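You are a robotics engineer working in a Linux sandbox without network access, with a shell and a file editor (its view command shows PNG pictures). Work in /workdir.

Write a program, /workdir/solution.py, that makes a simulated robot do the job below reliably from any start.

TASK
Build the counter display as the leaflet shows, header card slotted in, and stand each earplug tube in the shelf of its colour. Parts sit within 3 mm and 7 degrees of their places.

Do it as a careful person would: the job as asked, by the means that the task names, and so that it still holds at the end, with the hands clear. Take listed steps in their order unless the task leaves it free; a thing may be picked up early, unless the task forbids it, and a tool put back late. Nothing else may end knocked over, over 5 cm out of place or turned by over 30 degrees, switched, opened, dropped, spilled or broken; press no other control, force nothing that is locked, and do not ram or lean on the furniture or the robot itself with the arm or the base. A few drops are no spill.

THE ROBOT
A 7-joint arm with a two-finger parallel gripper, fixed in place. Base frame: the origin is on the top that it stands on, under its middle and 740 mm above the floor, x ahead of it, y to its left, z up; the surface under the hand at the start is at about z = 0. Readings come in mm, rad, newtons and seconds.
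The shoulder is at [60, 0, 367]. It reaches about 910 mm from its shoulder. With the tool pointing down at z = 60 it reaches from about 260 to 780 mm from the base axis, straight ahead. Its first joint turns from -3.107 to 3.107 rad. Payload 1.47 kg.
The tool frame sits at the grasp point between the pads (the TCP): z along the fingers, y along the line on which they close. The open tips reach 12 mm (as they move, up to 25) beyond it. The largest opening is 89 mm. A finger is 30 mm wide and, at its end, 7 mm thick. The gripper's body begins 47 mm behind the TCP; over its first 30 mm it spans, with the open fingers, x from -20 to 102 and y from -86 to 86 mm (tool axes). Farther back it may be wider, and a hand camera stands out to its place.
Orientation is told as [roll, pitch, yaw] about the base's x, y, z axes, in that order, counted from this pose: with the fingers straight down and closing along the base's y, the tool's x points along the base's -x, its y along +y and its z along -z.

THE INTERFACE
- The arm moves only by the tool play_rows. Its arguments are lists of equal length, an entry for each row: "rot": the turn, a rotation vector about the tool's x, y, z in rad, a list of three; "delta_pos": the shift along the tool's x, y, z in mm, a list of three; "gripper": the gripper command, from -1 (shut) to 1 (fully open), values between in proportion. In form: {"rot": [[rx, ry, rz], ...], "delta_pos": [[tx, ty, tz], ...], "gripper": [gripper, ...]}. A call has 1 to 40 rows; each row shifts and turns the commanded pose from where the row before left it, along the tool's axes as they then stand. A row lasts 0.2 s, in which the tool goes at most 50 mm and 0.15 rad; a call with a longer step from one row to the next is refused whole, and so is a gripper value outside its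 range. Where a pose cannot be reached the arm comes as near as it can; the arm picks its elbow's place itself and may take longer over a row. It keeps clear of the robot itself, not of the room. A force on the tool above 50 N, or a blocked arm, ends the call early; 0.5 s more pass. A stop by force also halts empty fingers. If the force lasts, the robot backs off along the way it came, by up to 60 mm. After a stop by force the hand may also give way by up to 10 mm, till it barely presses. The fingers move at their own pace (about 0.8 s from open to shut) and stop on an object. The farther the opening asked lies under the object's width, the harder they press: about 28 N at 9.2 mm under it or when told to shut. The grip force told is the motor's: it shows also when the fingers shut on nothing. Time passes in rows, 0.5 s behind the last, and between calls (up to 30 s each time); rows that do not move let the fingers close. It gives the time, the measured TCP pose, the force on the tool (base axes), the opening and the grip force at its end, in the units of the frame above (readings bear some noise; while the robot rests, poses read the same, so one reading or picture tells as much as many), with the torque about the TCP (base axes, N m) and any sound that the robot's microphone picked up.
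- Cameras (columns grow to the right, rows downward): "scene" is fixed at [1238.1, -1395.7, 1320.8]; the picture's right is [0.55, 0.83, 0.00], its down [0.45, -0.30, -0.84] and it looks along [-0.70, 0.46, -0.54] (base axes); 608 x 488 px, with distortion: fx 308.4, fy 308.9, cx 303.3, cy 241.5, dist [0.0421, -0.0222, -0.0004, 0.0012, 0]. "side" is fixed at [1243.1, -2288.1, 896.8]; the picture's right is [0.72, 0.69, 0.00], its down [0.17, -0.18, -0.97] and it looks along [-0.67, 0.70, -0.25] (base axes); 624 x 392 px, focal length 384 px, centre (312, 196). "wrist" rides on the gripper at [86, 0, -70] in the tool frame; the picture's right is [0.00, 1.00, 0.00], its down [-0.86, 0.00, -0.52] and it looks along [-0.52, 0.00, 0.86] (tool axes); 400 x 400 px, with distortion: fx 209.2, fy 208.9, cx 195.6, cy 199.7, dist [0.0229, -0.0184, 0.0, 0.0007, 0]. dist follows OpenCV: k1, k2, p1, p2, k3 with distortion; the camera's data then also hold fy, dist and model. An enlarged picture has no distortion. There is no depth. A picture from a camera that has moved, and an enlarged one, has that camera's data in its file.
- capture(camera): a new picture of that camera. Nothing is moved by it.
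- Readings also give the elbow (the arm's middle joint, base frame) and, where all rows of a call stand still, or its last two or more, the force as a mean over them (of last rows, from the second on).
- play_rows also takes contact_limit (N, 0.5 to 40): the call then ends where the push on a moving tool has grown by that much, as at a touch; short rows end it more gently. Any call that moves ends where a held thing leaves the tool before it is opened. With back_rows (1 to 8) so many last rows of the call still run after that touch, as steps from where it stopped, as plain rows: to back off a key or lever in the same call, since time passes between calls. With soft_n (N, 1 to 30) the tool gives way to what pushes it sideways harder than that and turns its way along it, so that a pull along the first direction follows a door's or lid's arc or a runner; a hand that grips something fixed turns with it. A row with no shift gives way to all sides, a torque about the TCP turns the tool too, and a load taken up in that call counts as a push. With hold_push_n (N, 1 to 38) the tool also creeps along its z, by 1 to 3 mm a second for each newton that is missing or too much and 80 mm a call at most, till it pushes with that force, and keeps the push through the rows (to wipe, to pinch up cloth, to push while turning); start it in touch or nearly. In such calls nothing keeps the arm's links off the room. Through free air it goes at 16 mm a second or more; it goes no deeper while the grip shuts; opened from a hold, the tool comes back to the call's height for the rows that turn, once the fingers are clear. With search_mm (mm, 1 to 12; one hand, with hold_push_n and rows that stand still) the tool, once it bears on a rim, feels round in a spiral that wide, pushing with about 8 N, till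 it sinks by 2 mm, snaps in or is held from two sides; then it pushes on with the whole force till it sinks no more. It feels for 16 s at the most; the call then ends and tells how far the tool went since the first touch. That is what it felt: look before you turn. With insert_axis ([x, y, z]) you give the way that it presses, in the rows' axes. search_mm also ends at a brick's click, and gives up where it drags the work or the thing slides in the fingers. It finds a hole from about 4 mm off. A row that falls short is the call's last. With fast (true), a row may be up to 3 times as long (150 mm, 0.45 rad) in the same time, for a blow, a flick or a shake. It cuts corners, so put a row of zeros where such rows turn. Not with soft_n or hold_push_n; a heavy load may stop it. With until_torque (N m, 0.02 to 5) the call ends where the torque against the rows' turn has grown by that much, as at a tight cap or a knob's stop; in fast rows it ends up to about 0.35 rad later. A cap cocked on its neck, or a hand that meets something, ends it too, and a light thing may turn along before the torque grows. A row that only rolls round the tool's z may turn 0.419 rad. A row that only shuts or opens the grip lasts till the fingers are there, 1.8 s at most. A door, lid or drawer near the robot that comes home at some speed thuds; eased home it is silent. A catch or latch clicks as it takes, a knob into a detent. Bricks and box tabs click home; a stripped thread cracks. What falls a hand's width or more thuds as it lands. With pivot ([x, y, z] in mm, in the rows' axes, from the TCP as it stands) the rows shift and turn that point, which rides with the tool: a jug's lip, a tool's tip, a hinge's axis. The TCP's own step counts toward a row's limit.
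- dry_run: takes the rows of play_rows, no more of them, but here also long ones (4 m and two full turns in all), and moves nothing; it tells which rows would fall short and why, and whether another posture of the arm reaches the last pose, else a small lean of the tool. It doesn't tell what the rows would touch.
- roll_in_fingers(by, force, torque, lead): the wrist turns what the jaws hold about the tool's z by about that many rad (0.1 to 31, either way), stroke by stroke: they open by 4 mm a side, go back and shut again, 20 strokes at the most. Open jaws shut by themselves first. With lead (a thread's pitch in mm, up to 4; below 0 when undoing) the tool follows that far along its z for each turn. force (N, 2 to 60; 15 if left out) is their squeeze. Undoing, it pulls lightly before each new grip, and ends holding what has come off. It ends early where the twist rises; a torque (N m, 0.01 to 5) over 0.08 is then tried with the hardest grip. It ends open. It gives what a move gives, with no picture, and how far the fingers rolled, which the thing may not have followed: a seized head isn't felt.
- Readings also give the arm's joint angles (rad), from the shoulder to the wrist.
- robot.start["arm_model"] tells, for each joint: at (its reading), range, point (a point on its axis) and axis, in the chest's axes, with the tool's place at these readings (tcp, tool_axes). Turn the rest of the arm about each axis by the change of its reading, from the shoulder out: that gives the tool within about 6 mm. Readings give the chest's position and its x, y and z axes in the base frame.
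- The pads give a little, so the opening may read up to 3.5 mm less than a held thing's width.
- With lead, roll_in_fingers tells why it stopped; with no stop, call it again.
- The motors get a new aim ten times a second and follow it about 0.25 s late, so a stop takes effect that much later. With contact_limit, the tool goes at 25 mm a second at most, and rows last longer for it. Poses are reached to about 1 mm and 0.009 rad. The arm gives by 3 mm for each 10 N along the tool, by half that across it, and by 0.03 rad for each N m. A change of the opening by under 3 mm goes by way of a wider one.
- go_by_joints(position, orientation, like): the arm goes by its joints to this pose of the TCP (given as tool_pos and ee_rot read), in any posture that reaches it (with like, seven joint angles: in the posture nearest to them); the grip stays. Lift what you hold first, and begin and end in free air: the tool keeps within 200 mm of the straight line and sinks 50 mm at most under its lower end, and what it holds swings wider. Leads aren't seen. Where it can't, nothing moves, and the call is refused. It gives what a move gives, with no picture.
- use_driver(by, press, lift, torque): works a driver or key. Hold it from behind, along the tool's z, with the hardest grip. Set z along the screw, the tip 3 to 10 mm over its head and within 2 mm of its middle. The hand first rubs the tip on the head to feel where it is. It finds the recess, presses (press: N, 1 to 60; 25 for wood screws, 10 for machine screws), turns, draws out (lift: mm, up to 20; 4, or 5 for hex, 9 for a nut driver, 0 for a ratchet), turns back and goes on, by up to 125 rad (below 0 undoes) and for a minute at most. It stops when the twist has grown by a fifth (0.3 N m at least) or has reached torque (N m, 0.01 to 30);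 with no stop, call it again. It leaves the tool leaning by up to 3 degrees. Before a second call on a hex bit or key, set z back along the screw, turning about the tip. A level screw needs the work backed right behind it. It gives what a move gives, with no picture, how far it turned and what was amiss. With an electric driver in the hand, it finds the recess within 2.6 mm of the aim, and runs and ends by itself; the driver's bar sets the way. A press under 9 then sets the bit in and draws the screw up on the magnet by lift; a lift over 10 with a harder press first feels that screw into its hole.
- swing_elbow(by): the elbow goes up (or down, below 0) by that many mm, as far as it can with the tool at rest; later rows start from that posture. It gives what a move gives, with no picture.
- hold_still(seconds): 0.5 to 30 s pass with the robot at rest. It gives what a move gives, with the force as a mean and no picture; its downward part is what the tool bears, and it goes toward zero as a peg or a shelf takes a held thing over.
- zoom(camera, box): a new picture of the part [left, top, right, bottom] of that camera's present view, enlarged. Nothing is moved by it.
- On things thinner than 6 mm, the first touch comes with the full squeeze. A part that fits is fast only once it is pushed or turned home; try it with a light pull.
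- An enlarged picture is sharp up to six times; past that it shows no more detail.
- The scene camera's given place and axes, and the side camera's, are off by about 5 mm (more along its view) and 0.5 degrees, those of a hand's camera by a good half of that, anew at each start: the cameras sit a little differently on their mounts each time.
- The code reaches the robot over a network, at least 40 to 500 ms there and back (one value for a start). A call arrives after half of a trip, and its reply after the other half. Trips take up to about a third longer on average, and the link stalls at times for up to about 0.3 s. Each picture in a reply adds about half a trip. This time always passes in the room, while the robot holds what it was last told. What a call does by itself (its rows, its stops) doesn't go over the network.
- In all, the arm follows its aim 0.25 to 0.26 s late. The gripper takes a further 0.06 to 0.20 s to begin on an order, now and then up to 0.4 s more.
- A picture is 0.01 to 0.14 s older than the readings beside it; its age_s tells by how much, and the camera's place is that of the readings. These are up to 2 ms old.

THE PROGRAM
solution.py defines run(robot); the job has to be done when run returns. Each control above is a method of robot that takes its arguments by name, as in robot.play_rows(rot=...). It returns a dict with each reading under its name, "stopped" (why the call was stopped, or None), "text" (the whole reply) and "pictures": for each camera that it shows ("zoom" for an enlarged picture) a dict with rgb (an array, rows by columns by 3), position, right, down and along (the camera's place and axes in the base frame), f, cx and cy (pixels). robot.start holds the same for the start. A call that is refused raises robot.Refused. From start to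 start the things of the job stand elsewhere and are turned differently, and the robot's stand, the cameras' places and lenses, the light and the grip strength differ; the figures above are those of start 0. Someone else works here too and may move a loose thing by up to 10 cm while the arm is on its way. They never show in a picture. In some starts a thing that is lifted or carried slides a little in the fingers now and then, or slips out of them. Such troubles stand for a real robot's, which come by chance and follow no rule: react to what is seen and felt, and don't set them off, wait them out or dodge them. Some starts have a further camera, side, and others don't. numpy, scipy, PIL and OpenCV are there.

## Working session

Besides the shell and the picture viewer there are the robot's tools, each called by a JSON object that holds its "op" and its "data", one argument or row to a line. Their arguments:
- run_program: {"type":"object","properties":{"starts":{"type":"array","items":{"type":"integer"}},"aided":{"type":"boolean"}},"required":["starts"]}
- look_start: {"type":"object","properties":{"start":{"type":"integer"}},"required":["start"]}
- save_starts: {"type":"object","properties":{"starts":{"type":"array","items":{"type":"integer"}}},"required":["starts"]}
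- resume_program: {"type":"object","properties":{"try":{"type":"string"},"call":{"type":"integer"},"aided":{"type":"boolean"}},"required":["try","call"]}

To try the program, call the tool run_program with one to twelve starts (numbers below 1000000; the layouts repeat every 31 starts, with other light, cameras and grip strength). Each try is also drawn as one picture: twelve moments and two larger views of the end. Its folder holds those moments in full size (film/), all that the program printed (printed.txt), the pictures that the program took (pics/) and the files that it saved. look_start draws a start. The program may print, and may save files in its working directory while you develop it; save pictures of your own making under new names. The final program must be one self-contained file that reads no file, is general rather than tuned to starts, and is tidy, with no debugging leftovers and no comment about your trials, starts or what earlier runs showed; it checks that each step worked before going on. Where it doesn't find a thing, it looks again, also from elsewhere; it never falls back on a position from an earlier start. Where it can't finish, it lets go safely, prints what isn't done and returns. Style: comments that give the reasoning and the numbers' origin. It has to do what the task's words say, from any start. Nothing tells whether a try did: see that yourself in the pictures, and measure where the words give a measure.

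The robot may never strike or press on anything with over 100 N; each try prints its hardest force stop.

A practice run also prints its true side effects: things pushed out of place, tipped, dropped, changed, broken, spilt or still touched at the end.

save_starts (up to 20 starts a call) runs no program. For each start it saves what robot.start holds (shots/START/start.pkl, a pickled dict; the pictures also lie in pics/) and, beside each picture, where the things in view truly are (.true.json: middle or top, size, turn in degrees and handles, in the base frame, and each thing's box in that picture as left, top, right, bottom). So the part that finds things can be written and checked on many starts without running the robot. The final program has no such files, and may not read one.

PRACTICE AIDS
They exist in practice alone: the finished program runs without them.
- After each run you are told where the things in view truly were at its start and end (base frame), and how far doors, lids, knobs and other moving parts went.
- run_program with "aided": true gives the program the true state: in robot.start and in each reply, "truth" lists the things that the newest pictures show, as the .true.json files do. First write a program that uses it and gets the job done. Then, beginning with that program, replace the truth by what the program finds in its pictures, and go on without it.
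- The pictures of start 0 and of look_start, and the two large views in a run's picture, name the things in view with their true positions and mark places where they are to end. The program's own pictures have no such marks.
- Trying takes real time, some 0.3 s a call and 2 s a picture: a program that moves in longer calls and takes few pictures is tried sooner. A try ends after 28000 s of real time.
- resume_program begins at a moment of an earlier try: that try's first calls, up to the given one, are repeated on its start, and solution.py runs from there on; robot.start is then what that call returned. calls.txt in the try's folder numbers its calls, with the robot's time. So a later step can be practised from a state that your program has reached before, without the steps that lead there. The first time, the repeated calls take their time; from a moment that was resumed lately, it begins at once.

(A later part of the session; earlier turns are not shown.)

{"op": "run_program", "data": {
  "starts": [94,96,98,99,100,104,107,112,117,120,121,122],
  "aided": true
}}

```text
start 94: the program ran to its end; ended at 1290 s after 816 calls; force stops 0; side effects: none; picture: runs/013_start94/film.png
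truly, at the start (base frame, mm): stepped side middle [220.0, 130.0, 76.0], turned 0.0 degrees; stepped side middle [300.0, 130.0, 76.0], turned 0.0 degrees; display shelf middle [695.0, 160.0, 19.0], turned 0.0 degrees; earplug tube middle [746.0, -67.0, 27.0], turned 117.0 degrees; earplug tube middle [262.0, 192.0, 38.0], turned -116.0 degrees; display shelf middle [745.0, 227.0, 19.0], turned -12.0 degrees; earplug tube middle [344.0, 111.0, 38.0], turned -80.0 degrees; earplug tube middle [570.0, 245.0, 38.0], turned -97.0 degrees; earplug tube middle [602.0, 233.0, 38.0], turned 1.0 degrees; display shelf middle [843.0, 16.0, 8.0], turned 97.0 degrees; earplug tube middle [625.0, 118.0, 38.0], turned 132.0 degrees; earplug tube middle [424.0, 18.0, 38.0], turned -83.0 degrees; header card middle [260.0, 242.0, 51.0], turned 0.0 degrees; display plinth middle [470.0, 130.0, 19.0], turned 0.0 degrees; display board middle [470.0, 130.0, 12.0], turned 0.0 degrees; display leaflet middle [447.0, 397.0, 133.0], turned 1.0 degrees
truly, at the end (base frame, mm): stepped side middle [395.0, 129.0, 81.0], turned 0.0 degrees; stepped side middle [545.0, 129.0, 81.0], turned 0.0 degrees; display shelf middle [471.0, 83.0, 47.0], turned 0.0 degrees; earplug tube middle [746.0, -67.0, 27.0], turned 117.0 degrees; display shelf middle [470.0, 121.0, 72.0], turned -180.0 degrees; earplug tube middle [570.0, 245.0, 38.0], turned -97.0 degrees; earplug tube middle [602.0, 233.0, 38.0], turned 1.0 degrees; display shelf middle [470.0, 159.0, 97.0], turned -180.0 degrees; earplug tube middle [625.0, 118.0, 38.0], turned 132.0 degrees; header card middle [471.0, 186.0, 134.0], turned 0.0 degrees; display plinth middle [470.0, 130.0, 19.0], turned 0.0 degrees; display board middle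 [470.0, 130.0, 12.0], turned 0.0 degrees; display leaflet middle [447.0, 397.0, 133.0], turned 1.0 degrees
Trying again: the blue shelf did not go into its place.
Trying again: the blue tube is no longer where it was seen.
Trying again: the blue tube is no longer where it was seen.
Trying again: the blue tube is no longer where it was seen.
Trying again: the blue tube is no longer where it was seen.
Trying again: the blue tube is no longer where it was seen.
Trying again: the blue tube is no longer where it was seen.
Trying again: the blue tube is no longer where it was seen.
Trying again: the blue tube is no longer where it was seen.
Trying again: the blue tube is no longer where it was seen.
Trying again: the blue tube is no longer where it was seen.
Trying again: the blue tube is no longer where it was seen.
Trying again: the blue tube is no longer where it was seen.
Trying again: the blue tube is no longer where it was seen.
Trying again: the blue tube is no longer where it was seen.
Trying again: the blue tube is no longer where it was seen.
Stopped: the blue tube is no longer where it was seen.
Not in place: blue tube, green tube, green tube, green tube, red tube, red tube, red tube

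start 96: the program ran to its end; ended at 1482 s after 931 calls; force stops 0; side effects: none; picture: runs/013_start96/film.png
truly, at the start (base frame, mm): stepped side middle [220.0, 180.0, 76.0], turned 0.0 degrees; stepped side middle [300.0, 180.0, 76.0], turned 0.0 degrees; display shelf middle [854.0, 116.0, 13.0], turned -110.0 degrees; earplug tube middle [435.0, 12.0, 9.0], turned 7.0 degrees; earplug tube middle [269.0, 255.0, 38.0], turned 153.0 degrees; display shelf middle [698.0, 243.0, 19.0], turned -23.0 degrees; earplug tube middle [258.0, 136.0, 38.0], turned 144.0 degrees; earplug tube middle [380.0, 305.0, 38.0], turned -172.0 degrees; display shelf middle [695.0, 140.0, 19.0], turned 0.0 degrees; earplug tube middle [778.0, 43.0, 38.0], turned -115.0 degrees; earplug tube middle [276.0, 70.0, 38.0], turned 25.0 degrees; earplug tube middle [432.0, 286.0, 38.0], turned 83.0 degrees; header card middle [260.0, 292.0, 51.0], turned 0.0 degrees; display plinth middle [470.0, 180.0, 19.0], turned 0.0 degrees; display board middle [470.0, 180.0, 12.0], turned 0.0 degrees
truly, at the end (base frame, mm): stepped side middle [396.0, 180.0, 81.0], turned 0.0 degrees; stepped side middle [546.0, 180.0, 81.0], turned 0.0 degrees; display shelf middle [471.0, 134.0, 47.0], turned -180.0 degrees; display shelf middle [471.0, 171.0, 72.0], turned -180.0 degrees; earplug tube middle [783.0, 350.0, 9.0], turned 5.0 degrees; display shelf middle [471.0, 209.0, 97.0], turned -180.0 degrees; header card middle [471.0, 237.0, 134.0], turned 0.0 degrees; folded pyjama top middle [989.0, 391.0, 42.0], turned -169.0 degrees; folded pyjama top middle [998.0, 382.0, 21.0], turned -171.0 degrees; laundry board middle [992.0, 388.0, 6.0], turned 10.0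 degrees; display leaflet middle [510.0, 459.0, 133.0], turned 1.0 degrees; display plinth middle [471.0, 180.0, 19.0], turned 0.0 degrees; display board middle [470.0, 180.0, 12.0], turned 0.0 degrees; yellow pyjama top middle [1116.0, 130.0, 28.0], its own corners (two of the hem, then the upper outer ends) [[1098.0, 67.0, 2.0], [1185.0, 95.0, 2.0], [1212.0, 126.0, 1.0], [1034.0, 86.0, 1.0]], the middle of its top edge [1137.0, 230.0, 2.0], 20% lying open
Trying again: there is no way to grasp the green tube.
Trying again: there is no way to grasp the green tube.
Trying again: there is no way to grasp the green tube.
Trying again: there is no way to grasp the green tube.
Trying again: there is no way to grasp the green tube.
Trying again: there is no way to grasp the green tube.
Trying again: there is no way to grasp the green tube.
Trying again: there is no way to grasp the green tube.
Trying again: there is no way to grasp the green tube.
Trying again: there is no way to grasp the green tube.
Trying again: there is no way to grasp the green tube.
Trying again: there is no way to grasp the green tube.
Trying again: there is no way to grasp the green tube.
Trying again: there is no way to grasp the green tube.
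Trying again: there is no way to grasp the green tube.
Trying again: there is no way to grasp the green tube.
Stopped: there is no way to grasp the green tube.
Not in place: green tube

start 98: the program ran to its end; ended at 1107 s after 821 calls; force stops 0; side effects: none; picture: runs/013_start98/film.png
truly, at the start (base frame, mm): stepped side middle [247.0, 148.0, 76.0], turned -45.0 degrees; stepped side middle [304.0, 92.0, 76.0], turned -45.0 degrees; display shelf middle [605.0, -166.0, 19.0], turned -45.0 degrees; earplug tube middle [619.0, -40.0, 38.0], turned 8.0 degrees; earplug tube middle [288.0, 39.0, 38.0], turned -145.0 degrees; display shelf middle [691.0, -258.0, 14.0], turned -135.0 degrees; earplug tube middle [275.0, -105.0, 27.0], turned -168.0 degrees; earplug tube middle [514.0, -342.0, 27.0], turned 105.0 degrees; earplug tube middle [325.0, 59.0, 38.0], turned -162.0 degrees; display shelf middle [555.0, -216.0, 19.0], turned -45.0 degrees; earplug tube middle [624.0, -388.0, 27.0], turned 50.0 degrees; earplug tube middle [373.0, 120.0, 38.0], turned -66.0 degrees; earplug tube middle [668.0, -134.0, 38.0], turned 18.0 degrees; header card middle [355.0, 199.0, 51.0], turned -45.0 degrees; display plinth middle [424.0, -28.0, 19.0], turned -45.0 degrees; display board middle [424.0, -28.0, 12.0], turned -45.0 degrees
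truly, at the end (base frame, mm): stepped side middle [372.0, 25.0, 81.0], turned -45.0 degrees; stepped side middle [478.0, -81.0, 81.0], turned -45.0 degrees; display shelf middle [393.0, -61.0, 47.0], turned -45.0 degrees; earplug tube middle [619.0, -40.0, 38.0], turned 8.0 degrees; earplug tube middle [225.0, 198.0, 38.0], turned 40.0 degrees; earplug tube middle [288.0, 39.0, 38.0], turned -145.0 degrees; display shelf middle [420.0, -34.0, 72.0], turned 135.0 degrees; earplug tube middle [275.0, -105.0, 27.0], turned -168.0 degrees; earplug tube middle [514.0, -342.0, 27.0], turned 105.0 degrees; earplug tube middle [325.0, 59.0, 38.0], turned -162.0 degrees; display shelf middle [446.0, -6.0, 97.0], turned -45.0 degrees; earplug tube middle [420.0, 33.0, 122.0], turned 64.0 degrees; earplug tube middle [373.0, 120.0, 38.0], turned -66.0 degrees; earplug tube middle [467.0, -16.0, 113.0], turned -163.0 degrees; header card middle [465.0, 13.0, 134.0], turned -45.0 degrees; display plinth middle [425.0, -28.0, 19.0], turned -45.0 degrees
Trying again: the fingers did not get hold of the red shelf.
Trying again: the blue tube is no longer where it was seen.
Trying again: the blue tube is no longer where it was seen.
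Trying again: the blue tube is no longer where it was seen.
Trying again: the blue tube is no longer where it was seen.
Trying again: the blue tube is no longer where it was seen.
Trying again: the blue tube is no longer where it was seen.
Trying again: the blue tube is no longer where it was seen.
Trying again: the blue tube is no longer where it was seen.
Trying again: the blue tube is no longer where it was seen.
Trying again: the blue tube is no longer where it was seen.
Trying again: the blue tube is no longer where it was seen.
Trying again: the blue tube is no longer where it was seen.
Trying again: the blue tube is no longer where it was seen.
Trying again: the blue tube is no longer where it was seen.
Trying again: the blue tube is no longer where it was seen.
Stopped: the blue tube is no longer where it was seen.
Not in place: blue tube, green tube, green tube, green tube, red tube, red tube, red tube

start 99: the program ran to its end; ended at 879 s after 552 calls; force stops 0; side effects: none; picture: runs/013_start99/film.png
truly, at the start (base frame, mm): stepped side middle [280.0, -70.0, 76.0], turned -90.0 degrees; stepped side middle [280.0, -150.0, 76.0], turned -90.0 degrees; display shelf middle [310.0, -545.0, 19.0], turned -90.0 degrees; earplug tube middle [99.0, -668.0, 27.0], turned 104.0 degrees; earplug tube middle [195.0, -199.0, 38.0], turned 138.0 degrees; display shelf middle [428.0, -331.0, 15.0], turned -90.0 degrees; earplug tube middle [236.0, -186.0, 38.0], turned -28.0 degrees; earplug tube middle [183.0, -710.0, 27.0], turned 91.0 degrees; earplug tube middle [331.0, -183.0, 38.0], turned 11.0 degrees; display shelf middle [242.0, -632.0, 19.0], turned 86.0 degrees; earplug tube middle [302.0, -674.0, 27.0], turned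 -110.0 degrees; earplug tube middle [262.0, -104.0, 38.0], turned 144.0 degrees; earplug tube middle [115.0, -608.0, 27.0], turned 84.0 degrees; header card middle [392.0, -110.0, 51.0], turned -90.0 degrees; display plinth middle [280.0, -320.0, 19.0], turned -90.0 degrees; display board middle [280.0, -320.0, 12.0], turned -90.0 degrees
truly, at the end (base frame, mm): stepped side middle [279.0, -246.0, 81.0], turned -90.0 degrees; stepped side middle [279.0, -396.0, 81.0], turned -90.0 degrees; display shelf middle [233.0, -320.0, 47.0], turned -90.0 degrees; earplug tube middle [99.0, -668.0, 27.0], turned 104.0 degrees; earplug tube middle [345.0, -12.0, 38.0], turned 47.0 degrees; earplug tube middle [195.0, -199.0, 38.0], turned 138.0 degrees; display shelf middle [428.0, -331.0, 15.0], turned -90.0 degrees; earplug tube middle [236.0, -186.0, 38.0], turned -28.0 degrees; earplug tube middle [183.0, -710.0, 27.0], turned 91.0 degrees; earplug tube middle [331.0, -183.0, 38.0], turned 11.0 degrees; display shelf middle [242.0, -632.0, 19.0], turned 86.0 degrees; earplug tube middle [302.0, -674.0, 27.0], turned -110.0 degrees; earplug tube middle [262.0, -104.0, 38.0], turned 144.0 degrees; earplug tube middle [115.0, -608.0, 27.0], turned 84.0 degrees; header card middle [392.0, -110.0, 51.0], turned -90.0 degrees; display plinth middle [280.0, -320.0, 19.0], turned -90.0 degrees
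Trying again: there is no way to grasp the green shelf.
Trying again: there is no way to grasp the green shelf.
Trying again: there is no way to grasp the green shelf.
Trying again: there is no way to grasp the green shelf.
Trying again: there is no way to grasp the green shelf.
Trying again: there is no way to grasp the green shelf.
Trying again: there is no way to grasp the green shelf.
Trying again: there is no way to grasp the green shelf.
Trying again: there is no way to grasp the green shelf.
Trying again: there is no way to grasp the green shelf.
Trying again: there is no way to grasp the green shelf.
Trying again: there is no way to grasp the green shelf.
Trying again: there is no way to grasp the green shelf.
Trying again: there is no way to grasp the green shelf.
Trying again: there is no way to grasp the green shelf.
Trying again: there is no way to grasp the green shelf.
Stopped: there is no way to grasp the green shelf.
Not in place: green shelf, blue shelf, header card, blue tube, blue tube, blue tube, green tube, green tube, green tube, red tube, red tube, red tube

start 100: the program ran to its end; ended at 1472 s after 1006 calls; force stops 0; side effects: none; picture: runs/013_start100/film.png
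truly, at the start (base frame, mm): stepped side middle [247.0, 148.0, 76.0], turned -45.0 degrees; stepped side middle [304.0, 92.0, 76.0], turned -45.0 degrees; display shelf middle [626.0, -190.0, 19.0], turned 138.0 degrees; earplug tube middle [649.0, -329.0, 9.0], turned -134.0 degrees; earplug tube middle [303.0, 39.0, 38.0], turned -116.0 degrees; earplug tube middle [283.0, -129.0, 27.0], turned -38.0 degrees; display shelf middle [724.0, -88.0, 16.0], turned 42.0 degrees; earplug tube middle [216.0, 183.0, 38.0], turned 145.0 degrees; earplug tube middle [486.0, -327.0, 9.0], turned 138.0 degrees; earplug tube middle [439.0, -199.0, 38.0], turned 5.0 degrees; display shelf middle [555.0, -216.0, 19.0], turned -45.0 degrees; earplug tube middle [583.0, -21.0, 38.0], turned 49.0 degrees; earplug tube middle [263.0, -83.0, 27.0], turned -152.0 degrees; earplug tube middle [513.0, -373.0, 27.0], turned 159.0 degrees; header card middle [355.0, 199.0, 51.0], turned -45.0 degrees; display leaflet middle [597.0, 178.0, 133.0], turned -47.0 degrees
truly, at the end (base frame, mm): stepped side middle [371.0, 24.0, 81.0], turned -45.0 degrees; stepped side middle [477.0, -82.0, 81.0], turned -45.0 degrees; display shelf middle [392.0, -62.0, 47.0], turned 135.0 degrees; earplug tube middle [419.0, -91.0, 70.0], turned -91.0 degrees; earplug tube middle [363.0, -33.0, 70.0], turned 161.0 degrees; earplug tube middle [392.0, -63.0, 70.0], turned -13.0 degrees; display shelf middle [419.0, -34.0, 72.0], turned -45.0 degrees; earplug tube middle [391.0, -6.0, 95.0], turned -11.0 degrees; earplug tube middle [418.0, -35.0, 95.0], turned 3.0 degrees; earplug tube middle [447.0, -62.0, 95.0], turned 88.0 degrees; display shelf middle [446.0, -8.0, 97.0], turned 135.0 degrees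; earplug tube middle [446.0, -9.0, 120.0], turned -68.0 degrees; earplug tube middle [417.0, 20.0, 120.0], turned 152.0 degrees; earplug tube middle [473.0, -37.0, 120.0], turned 91.0 degrees; header card middle [465.0, 11.0, 134.0], turned -45.0 degrees; display plinth middle [424.0, -29.0, 19.0], turned -45.0 degrees
Trying again: the blue tube is no longer where it was seen.
Trying again: the blue tube is no longer where it was seen.
Trying again: the blue tube is no longer where it was seen.
Trying again: the blue tube is no longer where it was seen.
Trying again: the blue tube is no longer where it was seen.
Trying again: the blue tube is no longer where it was seen.
Trying again: the blue tube is no longer where it was seen.
Trying again: the blue tube is no longer where it was seen.
Trying again: the blue tube is no longer where it was seen.
Trying again: the blue tube is no longer where it was seen.
Trying again: the blue tube is no longer where it was seen.
Trying again: the blue tube is no longer where it was seen.
The display is built and filled.

start 104: the program ran to its end; ended at 1431 s after 1075 calls; force stops 0; side effects: none; picture: runs/013_start104/film.png
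truly, at the start (base frame, mm): stepped side middle [280.0, 50.0, 76.0], turned -90.0 degrees; display shelf middle [304.0, -365.0, 19.0], turned 96.0 degrees; earplug tube middle [301.0, -485.0, 27.0], turned -38.0 degrees; display shelf middle [380.0, -345.0, 19.0], turned -90.0 degrees; earplug tube middle [89.0, -476.0, 27.0], turned -93.0 degrees; earplug tube middle [233.0, -490.0, 9.0], turned 6.0 degrees; display shelf middle [240.0, -345.0, 19.0], turned -90.0 degrees; earplug tube middle [102.0, -454.0, 9.0], turned 90.0 degrees; earplug tube middle [446.0, -17.0, 18.0], turned -153.0 degrees; earplug tube middle [142.0, -394.0, 38.0], turned -92.0 degrees; header card middle [392.0, 90.0, 51.0], turned -90.0 degrees; yellow pyjama top middle [230.0, -766.0, 28.0], its own corners (two of the hem, then the upper outer ends) [[167.0, -748.0, 2.0], [196.0, -836.0, 2.0], [226.0, -863.0, 1.0], [187.0, -683.0, 1.0]], the middle of its top edge [334.0, -791.0, 14.0], 21% lying open; folded pyjama top middle [488.0, -715.0, 42.0], turned 72.0 degrees; display plinth middle [280.0, -120.0, 19.0], turned -90.0 degrees; folded pyjama top middle [481.0, -715.0, 21.0], turned 70.0 degrees
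truly, at the end (base frame, mm): stepped side middle [280.0, -45.0, 81.0], turned -90.0 degrees; stepped side middle [280.0, -195.0, 81.0], turned -90.0 degrees; display shelf middle [235.0, -120.0, 47.0], turned 90.0 degrees; earplug tube middle [301.0, -485.0, 27.0], turned -38.0 degrees; display shelf middle [272.0, -120.0, 72.0], turned -90.0 degrees; earplug tube middle [271.0, -161.0, 95.0], turned 176.0 degrees; earplug tube middle [233.0, -490.0, 9.0], turned 6.0 degrees; display shelf middle [311.0, -121.0, 97.0], turned 90.0 degrees; earplug tube middle [356.0, -375.0, 38.0], turned -180.0 degrees; earplug tube middle [311.0, -81.0, 120.0], turned -127.0 degrees; earplug tube middle [311.0, -161.0, 120.0], turned -168.0 degrees; header card middle [337.0, -120.0, 134.0], turned -90.0 degrees; display plinth middle [281.0, -120.0, 19.0], turned -90.0 degrees; display board middle [280.0, -120.0, 12.0], turned -90.0 degrees; display leaflet middle [556.0, -87.0, 133.0], turned -92.0 degrees; folded pyjama top middle [488.0, -715.0, 42.0], turned 72.0 degrees
Trying again: the blue shelf did not go into its place.
Trying again: it slipped out of the fingers.
Trying again: the blue tube is no longer where it was seen.
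Trying again: the blue tube is no longer where it was seen.
Trying again: the blue tube is no longer where it was seen.
Trying again: the blue tube is no longer where it was seen.
Trying again: the blue tube is no longer where it was seen.
Trying again: the blue tube is no longer where it was seen.
Trying again: the blue tube is no longer where it was seen.
Trying again: the blue tube is no longer where it was seen.
Trying again: the blue tube is no longer where it was seen.
Trying again: the blue tube is no longer where it was seen.
Trying again: the blue tube is no longer where it was seen.
Trying again: the blue tube is no longer where it was seen.
Trying again: the blue tube is no longer where it was seen.
Trying again: the blue tube is no longer where it was seen.
Stopped: the blue tube is no longer where it was seen.
Not in place: blue tube, green tube, green tube, red tube, red tube, red tube

start 107: the program ran to its end; ended at 832 s after 581 calls; force stops 0; side effects: none; picture: runs/013_start107/film.png
truly, at the start (base frame, mm): stepped side middle [247.0, 148.0, 76.0], turned -45.0 degrees; stepped side middle [304.0, 92.0, 76.0], turned -45.0 degrees; display shelf middle [605.0, -166.0, 19.0], turned -45.0 degrees; earplug tube middle [576.0, -211.0, 38.0], turned -146.0 degrees; earplug tube middle [386.0, 103.0, 38.0], turned -50.0 degrees; earplug tube middle [463.0, 167.0, 22.0], turned 141.0 degrees; display shelf middle [671.0, -138.0, 19.0], turned -49.0 degrees; earplug tube middle [616.0, -374.0, 27.0], turned 98.0 degrees; earplug tube middle [232.0, -122.0, 27.0], turned 98.0 degrees; display shelf middle [517.0, -374.0, 8.0], turned 133.0 degrees; earplug tube middle [677.0, -300.0, 9.0], turned -145.0 degrees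; earplug tube middle [570.0, -358.0, 38.0], turned 178.0 degrees; header card middle [355.0, 199.0, 51.0], turned -45.0 degrees; display plinth middle [424.0, -28.0, 19.0], turned -45.0 degrees; display board middle [424.0, -28.0, 12.0], turned -45.0 degrees
truly, at the end (base frame, mm): stepped side middle [372.0, 24.0, 81.0], turned -45.0 degrees; stepped side middle [478.0, -81.0, 81.0], turned -45.0 degrees; display shelf middle [393.0, -61.0, 47.0], turned -45.0 degrees; earplug tube middle [422.0, -90.0, 70.0], turned 101.0 degrees; earplug tube middle [364.0, -34.0, 70.0], turned 95.0 degrees; earplug tube middle [392.0, -62.0, 70.0], turned 152.0 degrees; display shelf middle [419.0, -35.0, 72.0], turned -45.0 degrees; earplug tube middle [447.0, -63.0, 95.0], turned 104.0 degrees; earplug tube middle [419.0, -35.0, 95.0], turned -63.0 degrees; earplug tube middle [392.0, -7.0, 95.0], turned -143.0 degrees; display shelf middle [446.0, -7.0, 97.0], turned 135.0 degrees; earplug tube middle [476.0, -28.0, 118.0], turned -122.0 degrees; earplug tube middle [449.0, 4.0, 122.0], turned 27.0 degrees; earplug tube middle [417.0, 21.0, 120.0], turned -144.0 degrees; header card middle [465.0, 13.0, 134.0], turned -45.0 degrees; display plinth middle [425.0, -28.0, 19.0], turned -45.0 degrees
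Trying again: the blue tube is no longer where it was seen.
The display is built and filled.

start 112: the program ran to its end; ended at 895 s after 523 calls; force stops 0; side effects: none; picture: runs/013_start112/film.png
truly, at the start (base frame, mm): stepped side middle [280.0, 130.0, 76.0], turned -90.0 degrees; stepped side middle [280.0, 50.0, 76.0], turned -90.0 degrees; display shelf middle [310.0, -345.0, 19.0], turned -90.0 degrees; earplug tube middle [207.0, -501.0, 27.0], turned -140.0 degrees; earplug tube middle [254.0, 84.0, 38.0], turned 142.0 degrees; earplug tube middle [273.0, 193.0, 38.0], turned 0.0 degrees; display shelf middle [361.0, -405.0, 19.0], turned -93.0 degrees; earplug tube middle [334.0, 94.0, 38.0], turned -65.0 degrees; earplug tube middle [419.0, -410.0, 38.0], turned 44.0 degrees; earplug tube middle [442.0, -357.0, 27.0], turned 78.0 degrees; display shelf middle [110.0, -473.0, 8.0], turned 99.0 degrees; earplug tube middle [170.0, -377.0, 38.0], turned -90.0 degrees; earplug tube middle [220.0, 185.0, 38.0], turned -8.0 degrees; earplug tube middle [392.0, -123.0, 38.0], turned 167.0 degrees; header card middle [392.0, 90.0, 51.0], turned -90.0 degrees; display leaflet middle [551.0, -79.0, 133.0], turned -88.0 degrees
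truly, at the end (base frame, mm): stepped side middle [281.0, -42.0, 81.0], turned -90.0 degrees; stepped side middle [280.0, -195.0, 81.0], turned -90.0 degrees; display shelf middle [310.0, -345.0, 19.0], turned -90.0 degrees; earplug tube middle [207.0, -501.0, 27.0], turned -140.0 degrees; earplug tube middle [254.0, 84.0, 38.0], turned 142.0 degrees; earplug tube middle [273.0, 193.0, 38.0], turned 0.0 degrees; display shelf middle [361.0, -405.0, 19.0], turned -93.0 degrees; earplug tube middle [334.0, 94.0, 38.0], turned -65.0 degrees; earplug tube middle [419.0, -410.0, 38.0], turned 44.0 degrees; earplug tube middle [442.0, -357.0, 27.0], turned 78.0 degrees; display shelf middle [110.0, -473.0, 8.0], turned 99.0 degrees; earplug tube middle [220.0, 185.0, 38.0], turned -8.0 degrees; earplug tube middle [392.0, -123.0, 38.0], turned 167.0 degrees; header card middle [392.0, 90.0, 51.0], turned -90.0 degrees; display plinth middle [281.0, -121.0, 19.0], turned -90.0 degrees; display board middle [280.0, -120.0, 12.0], turned -90.0 degrees
Trying again: the side did not go into its place.
Trying again: the side did not go into its place.
Trying again: the side did not go into its place.
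Trying again: it slipped out of the fingers.
Trying again: the side was not found.
Trying again: the side was not found.
Trying again: the side was not found.
Trying again: the side was not found.
Trying again: the side was not found.
Trying again: the side was not found.
Trying again: the side was not found.
Trying again: the side was not found.
Trying again: the side was not found.
Trying again: the side was not found.
Trying again: the side was not found.
Trying again: the side was not found.
Stopped: the side was not found.
Not in place: side, red shelf, green shelf, blue shelf, header card, blue tube, blue tube, blue tube, green tube, green tube, green tube, red tube, red tube, red tube

start 117: the program ran to its end; ended at 707 s after 495 calls; force stops 0; side effects: none; picture: runs/013_start117/film.png
truly, at the start (base frame, mm): stepped side middle [220.0, 230.0, 76.0], turned 0.0 degrees; stepped side middle [300.0, 230.0, 76.0], turned 0.0 degrees; display shelf middle [695.0, 260.0, 19.0], turned 0.0 degrees; earplug tube middle [851.0, 200.0, 27.0], turned -29.0 degrees; earplug tube middle [179.0, 177.0, 38.0], turned -136.0 degrees; earplug tube middle [392.0, 349.0, 38.0], turned -102.0 degrees; display shelf middle [695.0, 330.0, 19.0], turned 0.0 degrees; earplug tube middle [159.0, 269.0, 38.0], turned 173.0 degrees; earplug tube middle [347.0, 200.0, 38.0], turned -73.0 degrees; display shelf middle [695.0, 190.0, 19.0], turned 0.0 degrees; earplug tube middle [820.0, 271.0, 27.0], turned 176.0 degrees; earplug tube middle [257.0, 190.0, 38.0], turned -43.0 degrees; header card middle [260.0, 342.0, 51.0], turned 0.0 degrees; display leaflet middle [495.0, 509.0, 133.0], turned 1.0 degrees; towel middle [14.0, 485.0, 20.0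], its own corners [[35.0, 388.0, 26.0], [-39.0, 371.0, 3.0], [-36.0, 418.0, 14.0], [128.0, 512.0, 12.0]], 27% lying open; display plinth middle [470.0, 230.0, 19.0], turned 0.0 degrees
truly, at the end (base frame, mm): stepped side middle [220.0, 230.0, 76.0], turned 0.0 degrees; stepped side middle [363.0, 236.0, 29.0], turned 2.0 degrees; display shelf middle [695.0, 260.0, 19.0], turned 0.0 degrees; earplug tube middle [179.0, 177.0, 38.0], turned -136.0 degrees; earplug tube middle [392.0, 349.0, 38.0], turned -102.0 degrees; earplug tube middle [159.0, 269.0, 38.0], turned 173.0 degrees; earplug tube middle [754.0, 79.0, 27.0], turned -65.0 degrees; earplug tube middle [347.0, 200.0, 38.0], turned -73.0 degrees; display shelf middle [695.0, 190.0, 19.0], turned 0.0 degrees; earplug tube middle [257.0, 190.0, 38.0], turned -43.0 degrees; header card middle [260.0, 342.0, 51.0], turned 0.0 degrees; display plinth middle [470.0, 230.0, 19.0], turned 0.0 degrees; display board middle [470.0, 230.0, 12.0], turned 0.0 degrees
Trying again: it slipped out of the fingers.
Trying again: the side was not found.
Trying again: the side was not found.
Trying again: the side was not found.
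Trying again: the side was not found.
Trying again: the side was not found.
Trying again: the side was not found.
Trying again: the side was not found.
Trying again: the side was not found.
Trying again: the side was not found.
Trying again: the side was not found.
Trying again: the side was not found.
Trying again: the side was not found.
Trying again: the side was not found.
Trying again: the side was not found.
Trying again: the side was not found.
Stopped: the side was not found.
Not in place: side, side, red shelf, green shelf, blue shelf, header card, blue tube, blue tube, blue tube, green tube, green tube, green tube, red tube, red tube, red tube

start 120: the program ran to its end; ended at 1251 s after 991 calls; force stops 0; side effects: none; picture: runs/013_start120/film.png
truly, at the start (base frame, mm): stepped side middle [270.0, 130.0, 76.0], turned 0.0 degrees; stepped side middle [350.0, 130.0, 76.0], turned 0.0 degrees; display shelf middle [745.0, 160.0, 19.0], turned 0.0 degrees; earplug tube middle [861.0, -32.0, 27.0], turned -10.0 degrees; earplug tube middle [233.0, 71.0, 38.0], turned -25.0 degrees; earplug tube middle [484.0, 236.0, 38.0], turned 17.0 degrees; display shelf middle [745.0, 230.0, 19.0], turned 0.0 degrees; earplug tube middle [284.0, 20.0, 38.0], turned 0.0 degrees; earplug tube middle [740.0, 298.0, 9.0], turned 178.0 degrees; earplug tube middle [448.0, 23.0, 38.0], turned 157.0 degrees; display shelf middle [745.0, 90.0, 19.0], turned 0.0 degrees; earplug tube middle [635.0, 295.0, 24.0], turned 84.0 degrees; earplug tube middle [457.0, -69.0, 27.0], turned -7.0 degrees; earplug tube middle [595.0, 261.0, 38.0], turned 28.0 degrees; header card middle [310.0, 242.0, 51.0], turned 0.0 degrees; display plinth middle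 [520.0, 130.0, 19.0], turned 0.0 degrees
truly, at the end (base frame, mm): stepped side middle [446.0, 130.0, 81.0], turned 0.0 degrees; stepped side middle [596.0, 130.0, 81.0], turned 0.0 degrees; display shelf middle [521.0, 85.0, 47.0], turned 0.0 degrees; earplug tube middle [562.0, 85.0, 70.0], turned 57.0 degrees; earplug tube middle [522.0, 85.0, 70.0], turned -10.0 degrees; earplug tube middle [481.0, 84.0, 70.0], turned -129.0 degrees; display shelf middle [521.0, 122.0, 72.0], turned 0.0 degrees; earplug tube middle [561.0, 121.0, 95.0], turned 56.0 degrees; earplug tube middle [740.0, 298.0, 9.0], turned 178.0 degrees; earplug tube middle [481.0, 122.0, 95.0], turned -14.0 degrees; display shelf middle [521.0, 160.0, 97.0], turned 0.0 degrees; earplug tube middle [481.0, 159.0, 120.0], turned -141.0 degrees; earplug tube middle [561.0, 159.0, 120.0], turned -161.0 degrees; earplug tube middle [520.0, 160.0, 120.0], turned -86.0 degrees; header card middle [520.0, 187.0, 134.0], turned 0.0 degrees; display plinth middle [520.0, 130.0, 19.0], turned 0.0 degrees
Trying again: it slipped out of the fingers.
Trying again: the green tube is no longer where it was seen.
Trying again: there is no way to grasp the green tube.
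Trying again: there is no way to grasp the green tube.
Trying again: there is no way to grasp the green tube.
Trying again: there is no way to grasp the green tube.
Trying again: there is no way to grasp the green tube.
Trying again: there is no way to grasp the green tube.
Trying again: there is no way to grasp the green tube.
Trying again: there is no way to grasp the green tube.
Trying again: there is no way to grasp the green tube.
Trying again: there is no way to grasp the green tube.
Trying again: there is no way to grasp the green tube.
Trying again: there is no way to grasp the green tube.
Trying again: there is no way to grasp the green tube.
Trying again: there is no way to grasp the green tube.
Stopped: there is no way to grasp the green tube.
Not in place: green tube

start 121: the program ran to its end; ended at 1039 s after 697 calls; force stops 0; side effects: none; picture: runs/013_start121/film.png
truly, at the start (base frame, mm): stepped side middle [247.0, 148.0, 76.0], turned -45.0 degrees; stepped side middle [304.0, 92.0, 76.0], turned -45.0 degrees; display shelf middle [605.0, -166.0, 19.0], turned -45.0 degrees; earplug tube middle [551.0, 83.0, 22.0], turned -117.0 degrees; display shelf middle [728.0, -176.0, 19.0], turned 138.0 degrees; earplug tube middle [274.0, 105.0, 38.0], turned -140.0 degrees; earplug tube middle [611.0, -402.0, 27.0], turned -87.0 degrees; earplug tube middle [473.0, -315.0, 9.0], turned 139.0 degrees; display shelf middle [555.0, -216.0, 19.0], turned -45.0 degrees; earplug tube middle [575.0, -357.0, 38.0], turned 124.0 degrees; earplug tube middle [390.0, 111.0, 38.0], turned -72.0 degrees; earplug tube middle [272.0, -127.0, 27.0], turned 81.0 degrees; header card middle [355.0, 199.0, 51.0], turned -45.0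 degrees; display plinth middle [424.0, -28.0, 19.0], turned -45.0 degrees; display board middle [424.0, -28.0, 12.0], turned -45.0 degrees; display leaflet middle [655.0, 126.0, 133.0], turned -45.0 degrees
truly, at the end (base frame, mm): stepped side middle [370.0, 24.0, 81.0], turned -45.0 degrees; stepped side middle [476.0, -82.0, 81.0], turned -45.0 degrees; display shelf middle [590.0, -183.0, 19.0], turned -45.0 degrees; earplug tube middle [551.0, 83.0, 22.0], turned -117.0 degrees; earplug tube middle [250.0, 189.0, 38.0], turned 77.0 degrees; earplug tube middle [381.0, 279.0, 27.0], turned 79.0 degrees; display shelf middle [728.0, -176.0, 19.0], turned 138.0 degrees; earplug tube middle [274.0, 105.0, 38.0], turned -140.0 degrees; earplug tube middle [611.0, -402.0, 27.0], turned -87.0 degrees; earplug tube middle [473.0, -315.0, 9.0], turned 139.0 degrees; display shelf middle [555.0, -216.0, 19.0], turned -45.0 degrees; earplug tube middle [575.0, -357.0, 38.0], turned 124.0 degrees; earplug tube middle [390.0, 111.0, 38.0], turned -72.0 degrees; header card middle [355.0, 199.0, 51.0], turned -45.0 degrees; display leaflet middle [655.0, 126.0, 133.0], turned -45.0 degrees; display plinth middle [424.0, -28.0, 19.0], turned -45.0 degrees
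Trying again: it slipped out of the fingers.
Trying again: there is no way to grasp the red shelf.
Trying again: there is no way to grasp the red shelf.
Trying again: there is no way to grasp the red shelf.
Trying again: there is no way to grasp the red shelf.
Trying again: there is no way to grasp the red shelf.
Trying again: there is no way to grasp the red shelf.
Trying again: there is no way to grasp the red shelf.
Trying again: there is no way to grasp the red shelf.
Trying again: there is no way to grasp the red shelf.
Trying again: there is no way to grasp the red shelf.
Trying again: there is no way to grasp the red shelf.
Trying again: there is no way to grasp the red shelf.
Trying again: there is no way to grasp the red shelf.
Trying again: there is no way to grasp the red shelf.
Trying again: there is no way to grasp the red shelf.
Stopped: there is no way to grasp the red shelf.
Not in place: red shelf, green shelf, blue shelf, header card, blue tube, blue tube, blue tube, green tube, green tube, green tube, red tube, red tube, red tube

start 122: the program ran to its end; ended at 711 s after 476 calls; force stops 0; side effects: none; picture: runs/013_start122/film.png
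truly, at the start (base frame, mm): display shelf middle [545.0, 310.0, 19.0], turned 0.0 degrees; earplug tube middle [682.0, 196.0, 27.0], turned -4.0 degrees; display shelf middle [562.0, 401.0, 19.0], turned 9.0 degrees; earplug tube middle [185.0, 326.0, 38.0], turned 52.0 degrees; earplug tube middle [473.0, 258.0, 38.0], turned 43.0 degrees; earplug tube middle [296.0, 145.0, 38.0], turned -98.0 degrees; display shelf middle [618.0, 253.0, 19.0], turned -174.0 degrees; earplug tube middle [582.0, 129.0, 27.0], turned 145.0 degrees; earplug tube middle [272.0, 449.0, 20.0], turned -97.0 degrees; earplug tube middle [632.0, 75.0, 27.0], turned 10.0 degrees; header card middle [110.0, 392.0, 51.0], turned 0.0 degrees; display plinth middle [320.0, 280.0, 19.0], turned 0.0 degrees; display board middle [320.0, 280.0, 12.0], turned 0.0 degrees
truly, at the end (base frame, mm): stepped side middle [246.0, 279.0, 81.0], turned 0.0 degrees; stepped side middle [396.0, 279.0, 81.0], turned 0.0 degrees; display shelf middle [321.0, 233.0, 47.0], turned 0.0 degrees; earplug tube middle [361.0, 233.0, 70.0], turned -19.0 degrees; earplug tube middle [321.0, 232.0, 70.0], turned -115.0 degrees; earplug tube middle [281.0, 232.0, 70.0], turned -101.0 degrees; display shelf middle [321.0, 270.0, 72.0], turned 0.0 degrees; earplug tube middle [282.0, 269.0, 95.0], turned -8.0 degrees; earplug tube middle [322.0, 270.0, 95.0], turned -10.0 degrees; earplug tube middle [362.0, 269.0, 95.0], turned -125.0 degrees; display shelf middle [320.0, 308.0, 97.0], turned 180.0 degrees; earplug tube middle [361.0, 308.0, 120.0], turned 139.0 degrees; earplug tube middle [320.0, 308.0, 120.0], turned -102.0 degrees; earplug tube middle [281.0, 308.0, 120.0], turned 62.0 degrees; header card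 middle [321.0, 335.0, 134.0], turned 0.0 degrees; display plinth middle [320.0, 279.0, 19.0], turned 0.0 degrees
The display is built and filled.
```

```bash
cd /workdir; wc -l src/*.py
```

```text
   69 src/a_head.py
  156 src/b_arm.py
   71 src/c_boxes.py
  182 src/d_vision.py
  158 src/e_parts.py
  170 src/f_find.py
  253 src/g_plan.py
  195 src/h_work.py
  206 src/i_build.py
   65 src/j_run.py
   43 src/t1.py
   54 src/t2.py
   40 src/t3.py
   38 src/t4.py
   17 src/t5.py
   85 src/z_dev.py
 1802 total
```

```bash
cd /workdir; cat src/a_head.py src/b_arm.py
```

```text
"""Builds the counter display and fills it with the earplug tubes."""
import collections
import functools
import itertools

import cv2
import numpy as np
from scipy import ndimage
from scipy.spatial.transform import Rotation

# ---------------------------------------------------------------------------
# Geometry helpers.  Lengths are mm, angles rad; a pose is a 4 x 4 matrix.
# ---------------------------------------------------------------------------
EX, EY, EZ = np.eye(3)
TOOL_DOWN = np.diag([-1.0, 1.0, -1.0])  # the tool's axes at roll = pitch = yaw = 0


def turn(vector):
    return Rotation.from_rotvec(vector).as_matrix()


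def turn_of(matrix):
    return Rotation.from_matrix(matrix[..., :3, :3]).as_rotvec()


def pose(place=(0, 0, 0), axes=np.eye(3)):
    T = np.eye(4)
    T[:3, :3], T[:3, 3] = axes, place
    return T


def inv(T):
    return pose(-T[:3, :3].T @ T[:3, 3], T[:3, :3].T)


def apply(T, points):
    return np.asarray(points, float) @ T[:3, :3].T + T[:3, 3]


def shifted(T, by):
    return pose(T[:3, 3] + by, T[:3, :3])


def unit(v):
    return v / np.maximum(np.linalg.norm(v, axis=-1, keepdims=True), 1e-9)


def gap(A, B):
    """Distance and angle between two poses."""
    return np.linalg.norm(A[:3, 3] - B[:3, 3]), np.linalg.norm(turn_of(inv(A) @ B))


def between(A, B, share):
    return pose(A[:3, 3] + share * (B[:3, 3] - A[:3, 3]), A[:3, :3] @ turn(share * turn_of(inv(A) @ B)))


def tool_axes(heading, tilt=0.0, roll=0.0):
    """Fingers down with the camera's side towards `heading`; tilt > 0 raises the camera's side."""
    return turn(EZ * (heading + np.pi)) @ turn(EY * tilt) @ turn(EX * roll) @ TOOL_DOWN


class Failed(Exception):
    """A step did not work; the caller may try it in another way."""


class Dropped(Failed):
    """The held thing has left the fingers."""


# ---------------------------------------------------------------------------
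# The arm
# ---------------------------------------------------------------------------
FULL_OPENING = 89.0
STRETCH = np.array([0.7] * 6 + [1.6])  # the most that each joint turns in one move by the joints


def tip_reach(opening):
    """How far the tips stand beyond the TCP: they swing on 55 mm links, from 12 mm to 25 mm."""
    return np.sqrt(55.0 ** 2 - (opening / 2 - 9.0) ** 2) - 30.0


class Kinematics:
    """The arm's model from robot.start, for many poses at once."""

    def __init__(self, start):
        model, chest = start["arm_model"], np.array(start["chest position"], float)
        self.zero, self.limits = np.array(model["at"]), np.array(model["range"])
        self.points, self.axes = np.array(model["point"]) + chest, unit(np.array(model["axis"]))
        self.tool = pose(np.array(model["tcp"]) + chest,
                         Rotation.from_matrix(np.array(model["tool_axes"]).T).as_matrix())

    def forward(self, q):
        """Tool poses, and each joint's point and axis, for rows of joint angles."""
        R, t = np.tile(np.eye(3), (len(q), 1, 1)), np.zeros((len(q), 3))
        points, axes = [], []
        for i in range(7):
            points.append(R @ self.points[i] + t)
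            axes.append(R @ self.axes[i])
            R = R @ turn(np.outer(q[:, i] - self.zero[i], self.axes[i]))
            t = points[-1] - R @ self.points[i]
        T = np.tile(np.eye(4), (len(q), 1, 1))
        T[:, :3, :3], T[:, :3, 3] = R, t
        return T @ self.tool, np.stack(points, 1), np.stack(axes, 1)

    def inverse(self, T):
        """Joint angles with the elbow up, and whether they reach the poses.

        Joint 3 stays at zero, unless the elbow has to swing because joint 7 is at the end of its range."""
        T = np.reshape(T, (-1, 4, 4))
        wrist = T[:, :3, 3] - 247 * T[:, :3, 2]  # joint 6 lies 247 mm behind the TCP
        bearing = np.arctan2(wrist[:, 1], wrist[:, 0] - self.points[0, 0])
        q = np.tile([0, 0.2, 0, 1.9, 0, 1.0, 0], (len(T), 1))
        q[:, 0] = bearing
        q[:, 6] = bearing - np.arctan2(-T[:, 1, 1], -T[:, 0, 1]) - 1.5 * np.pi
        reached = self.solve(T, q, np.arange(len(T)), [0, 1, 3, 4, 5, 6])
        q[:, 6] = (q[:, 6] + np.pi) % (2 * np.pi) - np.pi
        end = self.limits[6, 1] - 0.1
        beyond = np.flatnonzero(reached & (np.abs(q[:, 6]) > end))
        q[:, 6] = np.clip(q[:, 6], -end, end)
        reached[beyond] = self.solve(T, q, beyond, [0, 1, 2, 3, 4, 5])[beyond]
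        return q, reached

    def solve(self, T, q, rows, free):
        """Damped Newton steps on the given rows and joints of q; 300 mm count as 1 rad."""
        reached = np.zeros(len(T), bool)
        for _ in range(30):
            if not len(rows):
                break
            F, points, axes = self.forward(q[rows])
            miss = np.hstack([(T[rows] - F)[:, :3, 3] / 300,
                              turn_of(T[rows, :3, :3] @ F[:, :3, :3].transpose(0, 2, 1))])
            J = np.concatenate([np.cross(axes, F[:, None, :3, 3] - points) / 300, axes], 2)[:, free]
            step = np.linalg.solve(J @ J.transpose(0, 2, 1) + 2e-4 * np.eye(6), J @ miss[..., None])[..., 0]
            q[np.ix_(rows, free)] += step * np.minimum(1, 0.5 / (np.abs(step).max(1, keepdims=True) + 1e-9))
            q[:, :6] = np.clip(q[:, :6], self.limits[:6, 0] + 0.02, self.limits[:6, 1] - 0.02)
            reached[rows] = np.linalg.norm(miss, axis=1) < 1e-3
            rows = rows[~reached[rows]]
        return reached


class Arm:
    """Moves the tool to poses in the base frame and keeps the newest readings."""

    def __init__(self, robot):
        self.robot, self.reply = robot, robot.start
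        self.kinematics = Kinematics(robot.start)
        self.grip = 1.0
        self.holding = None   # the width of the thing in the fingers
        self.aim = self.tool  # the commanded pose, from which rows count

    @property
    def tool(self):
        return pose(self.reply["tool_pos"], Rotation.from_euler("xyz", self.reply["ee_rot"]).as_matrix() @ TOOL_DOWN)

    @property
    def joints(self):
        return np.array(self.reply["joint angles"], float)

    @property
    def opening(self):
        return self.reply["opening"]

    @property
    def force(self):
        return np.array(self.reply["force"], float)

    def play(self, poses, rest=0, **options):
        """Runs one row for each pose, then `rest` rows that stand still; tells why it stopped early."""
        poses = list(poses) or [self.aim]
        poses += poses[-1:] * rest
        for first in range(0, len(poses), 40):
            part = poses[first:first + 40]
            steps = [inv(A) @ B for A, B in zip([self.aim] + part, part)]
            self.reply = self.robot.play_rows(rot=[turn_of(S).tolist() for S in steps],
                                              delta_pos=[S[:3, 3].tolist() for S in steps],
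                                              gripper=[self.grip] * len(steps), **options)
            stopped = self.reply["stopped"]
            far, turned = gap(part[-1], self.tool)
            self.aim = part[-1]
            if stopped or far > 6 or turned > 0.04 or "hold_push_n" in options:
                self.aim = self.tool
            self.check_hold()
            if stopped:
                return stopped
        return None

    def steps(self, waypoints, step=40.0):
        """Rows along straight lines, within the 50 mm and 0.15 rad that a row may take."""
        rows, here = [], self.aim
        for there in waypoints:
            far, turned = gap(here, there)
            count = max(1, int(np.ceil(max(far / step, turned / 0.13))))
            rows += [between(here, there, (i + 1) / count) for i in range(count)]
            here = there
        return rows

    def move(self, *waypoints, step=40.0, rest=0, **options):
        return self.play(self.steps(waypoints, step), rest, **options)

    def jump(self, target, like):
        """Goes by the joints: this lands more exactly than rows and undoes any drift of the elbow."""
        like = np.clip(like, *self.kinematics.limits.T)
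        try:
            self.reply = self.robot.go_by_joints(
                position=target[:3, 3].tolist(), like=like.tolist(),
                orientation=Rotation.from_matrix(target[:3, :3] @ TOOL_DOWN).as_euler("xyz").tolist())
        except self.robot.Refused as refusal:
            raise Failed(f"a move by the joints was refused: {refusal}")
        stopped = self.reply["stopped"]
        self.aim = self.tool if stopped else target
        self.check_hold()
        if stopped:
            raise Failed(f"a move was stopped: {stopped}")

    def check_hold(self):
        if self.holding and self.opening < 0.4 * self.holding:
            self.holding = None
            raise Dropped("it slipped out of the fingers")

    def open_to(self, opening):
        self.holding = None
        self.grip = float(np.clip(2 * opening / FULL_OPENING - 1, -1, 1))
        self.play([self.aim], rest=2)
```

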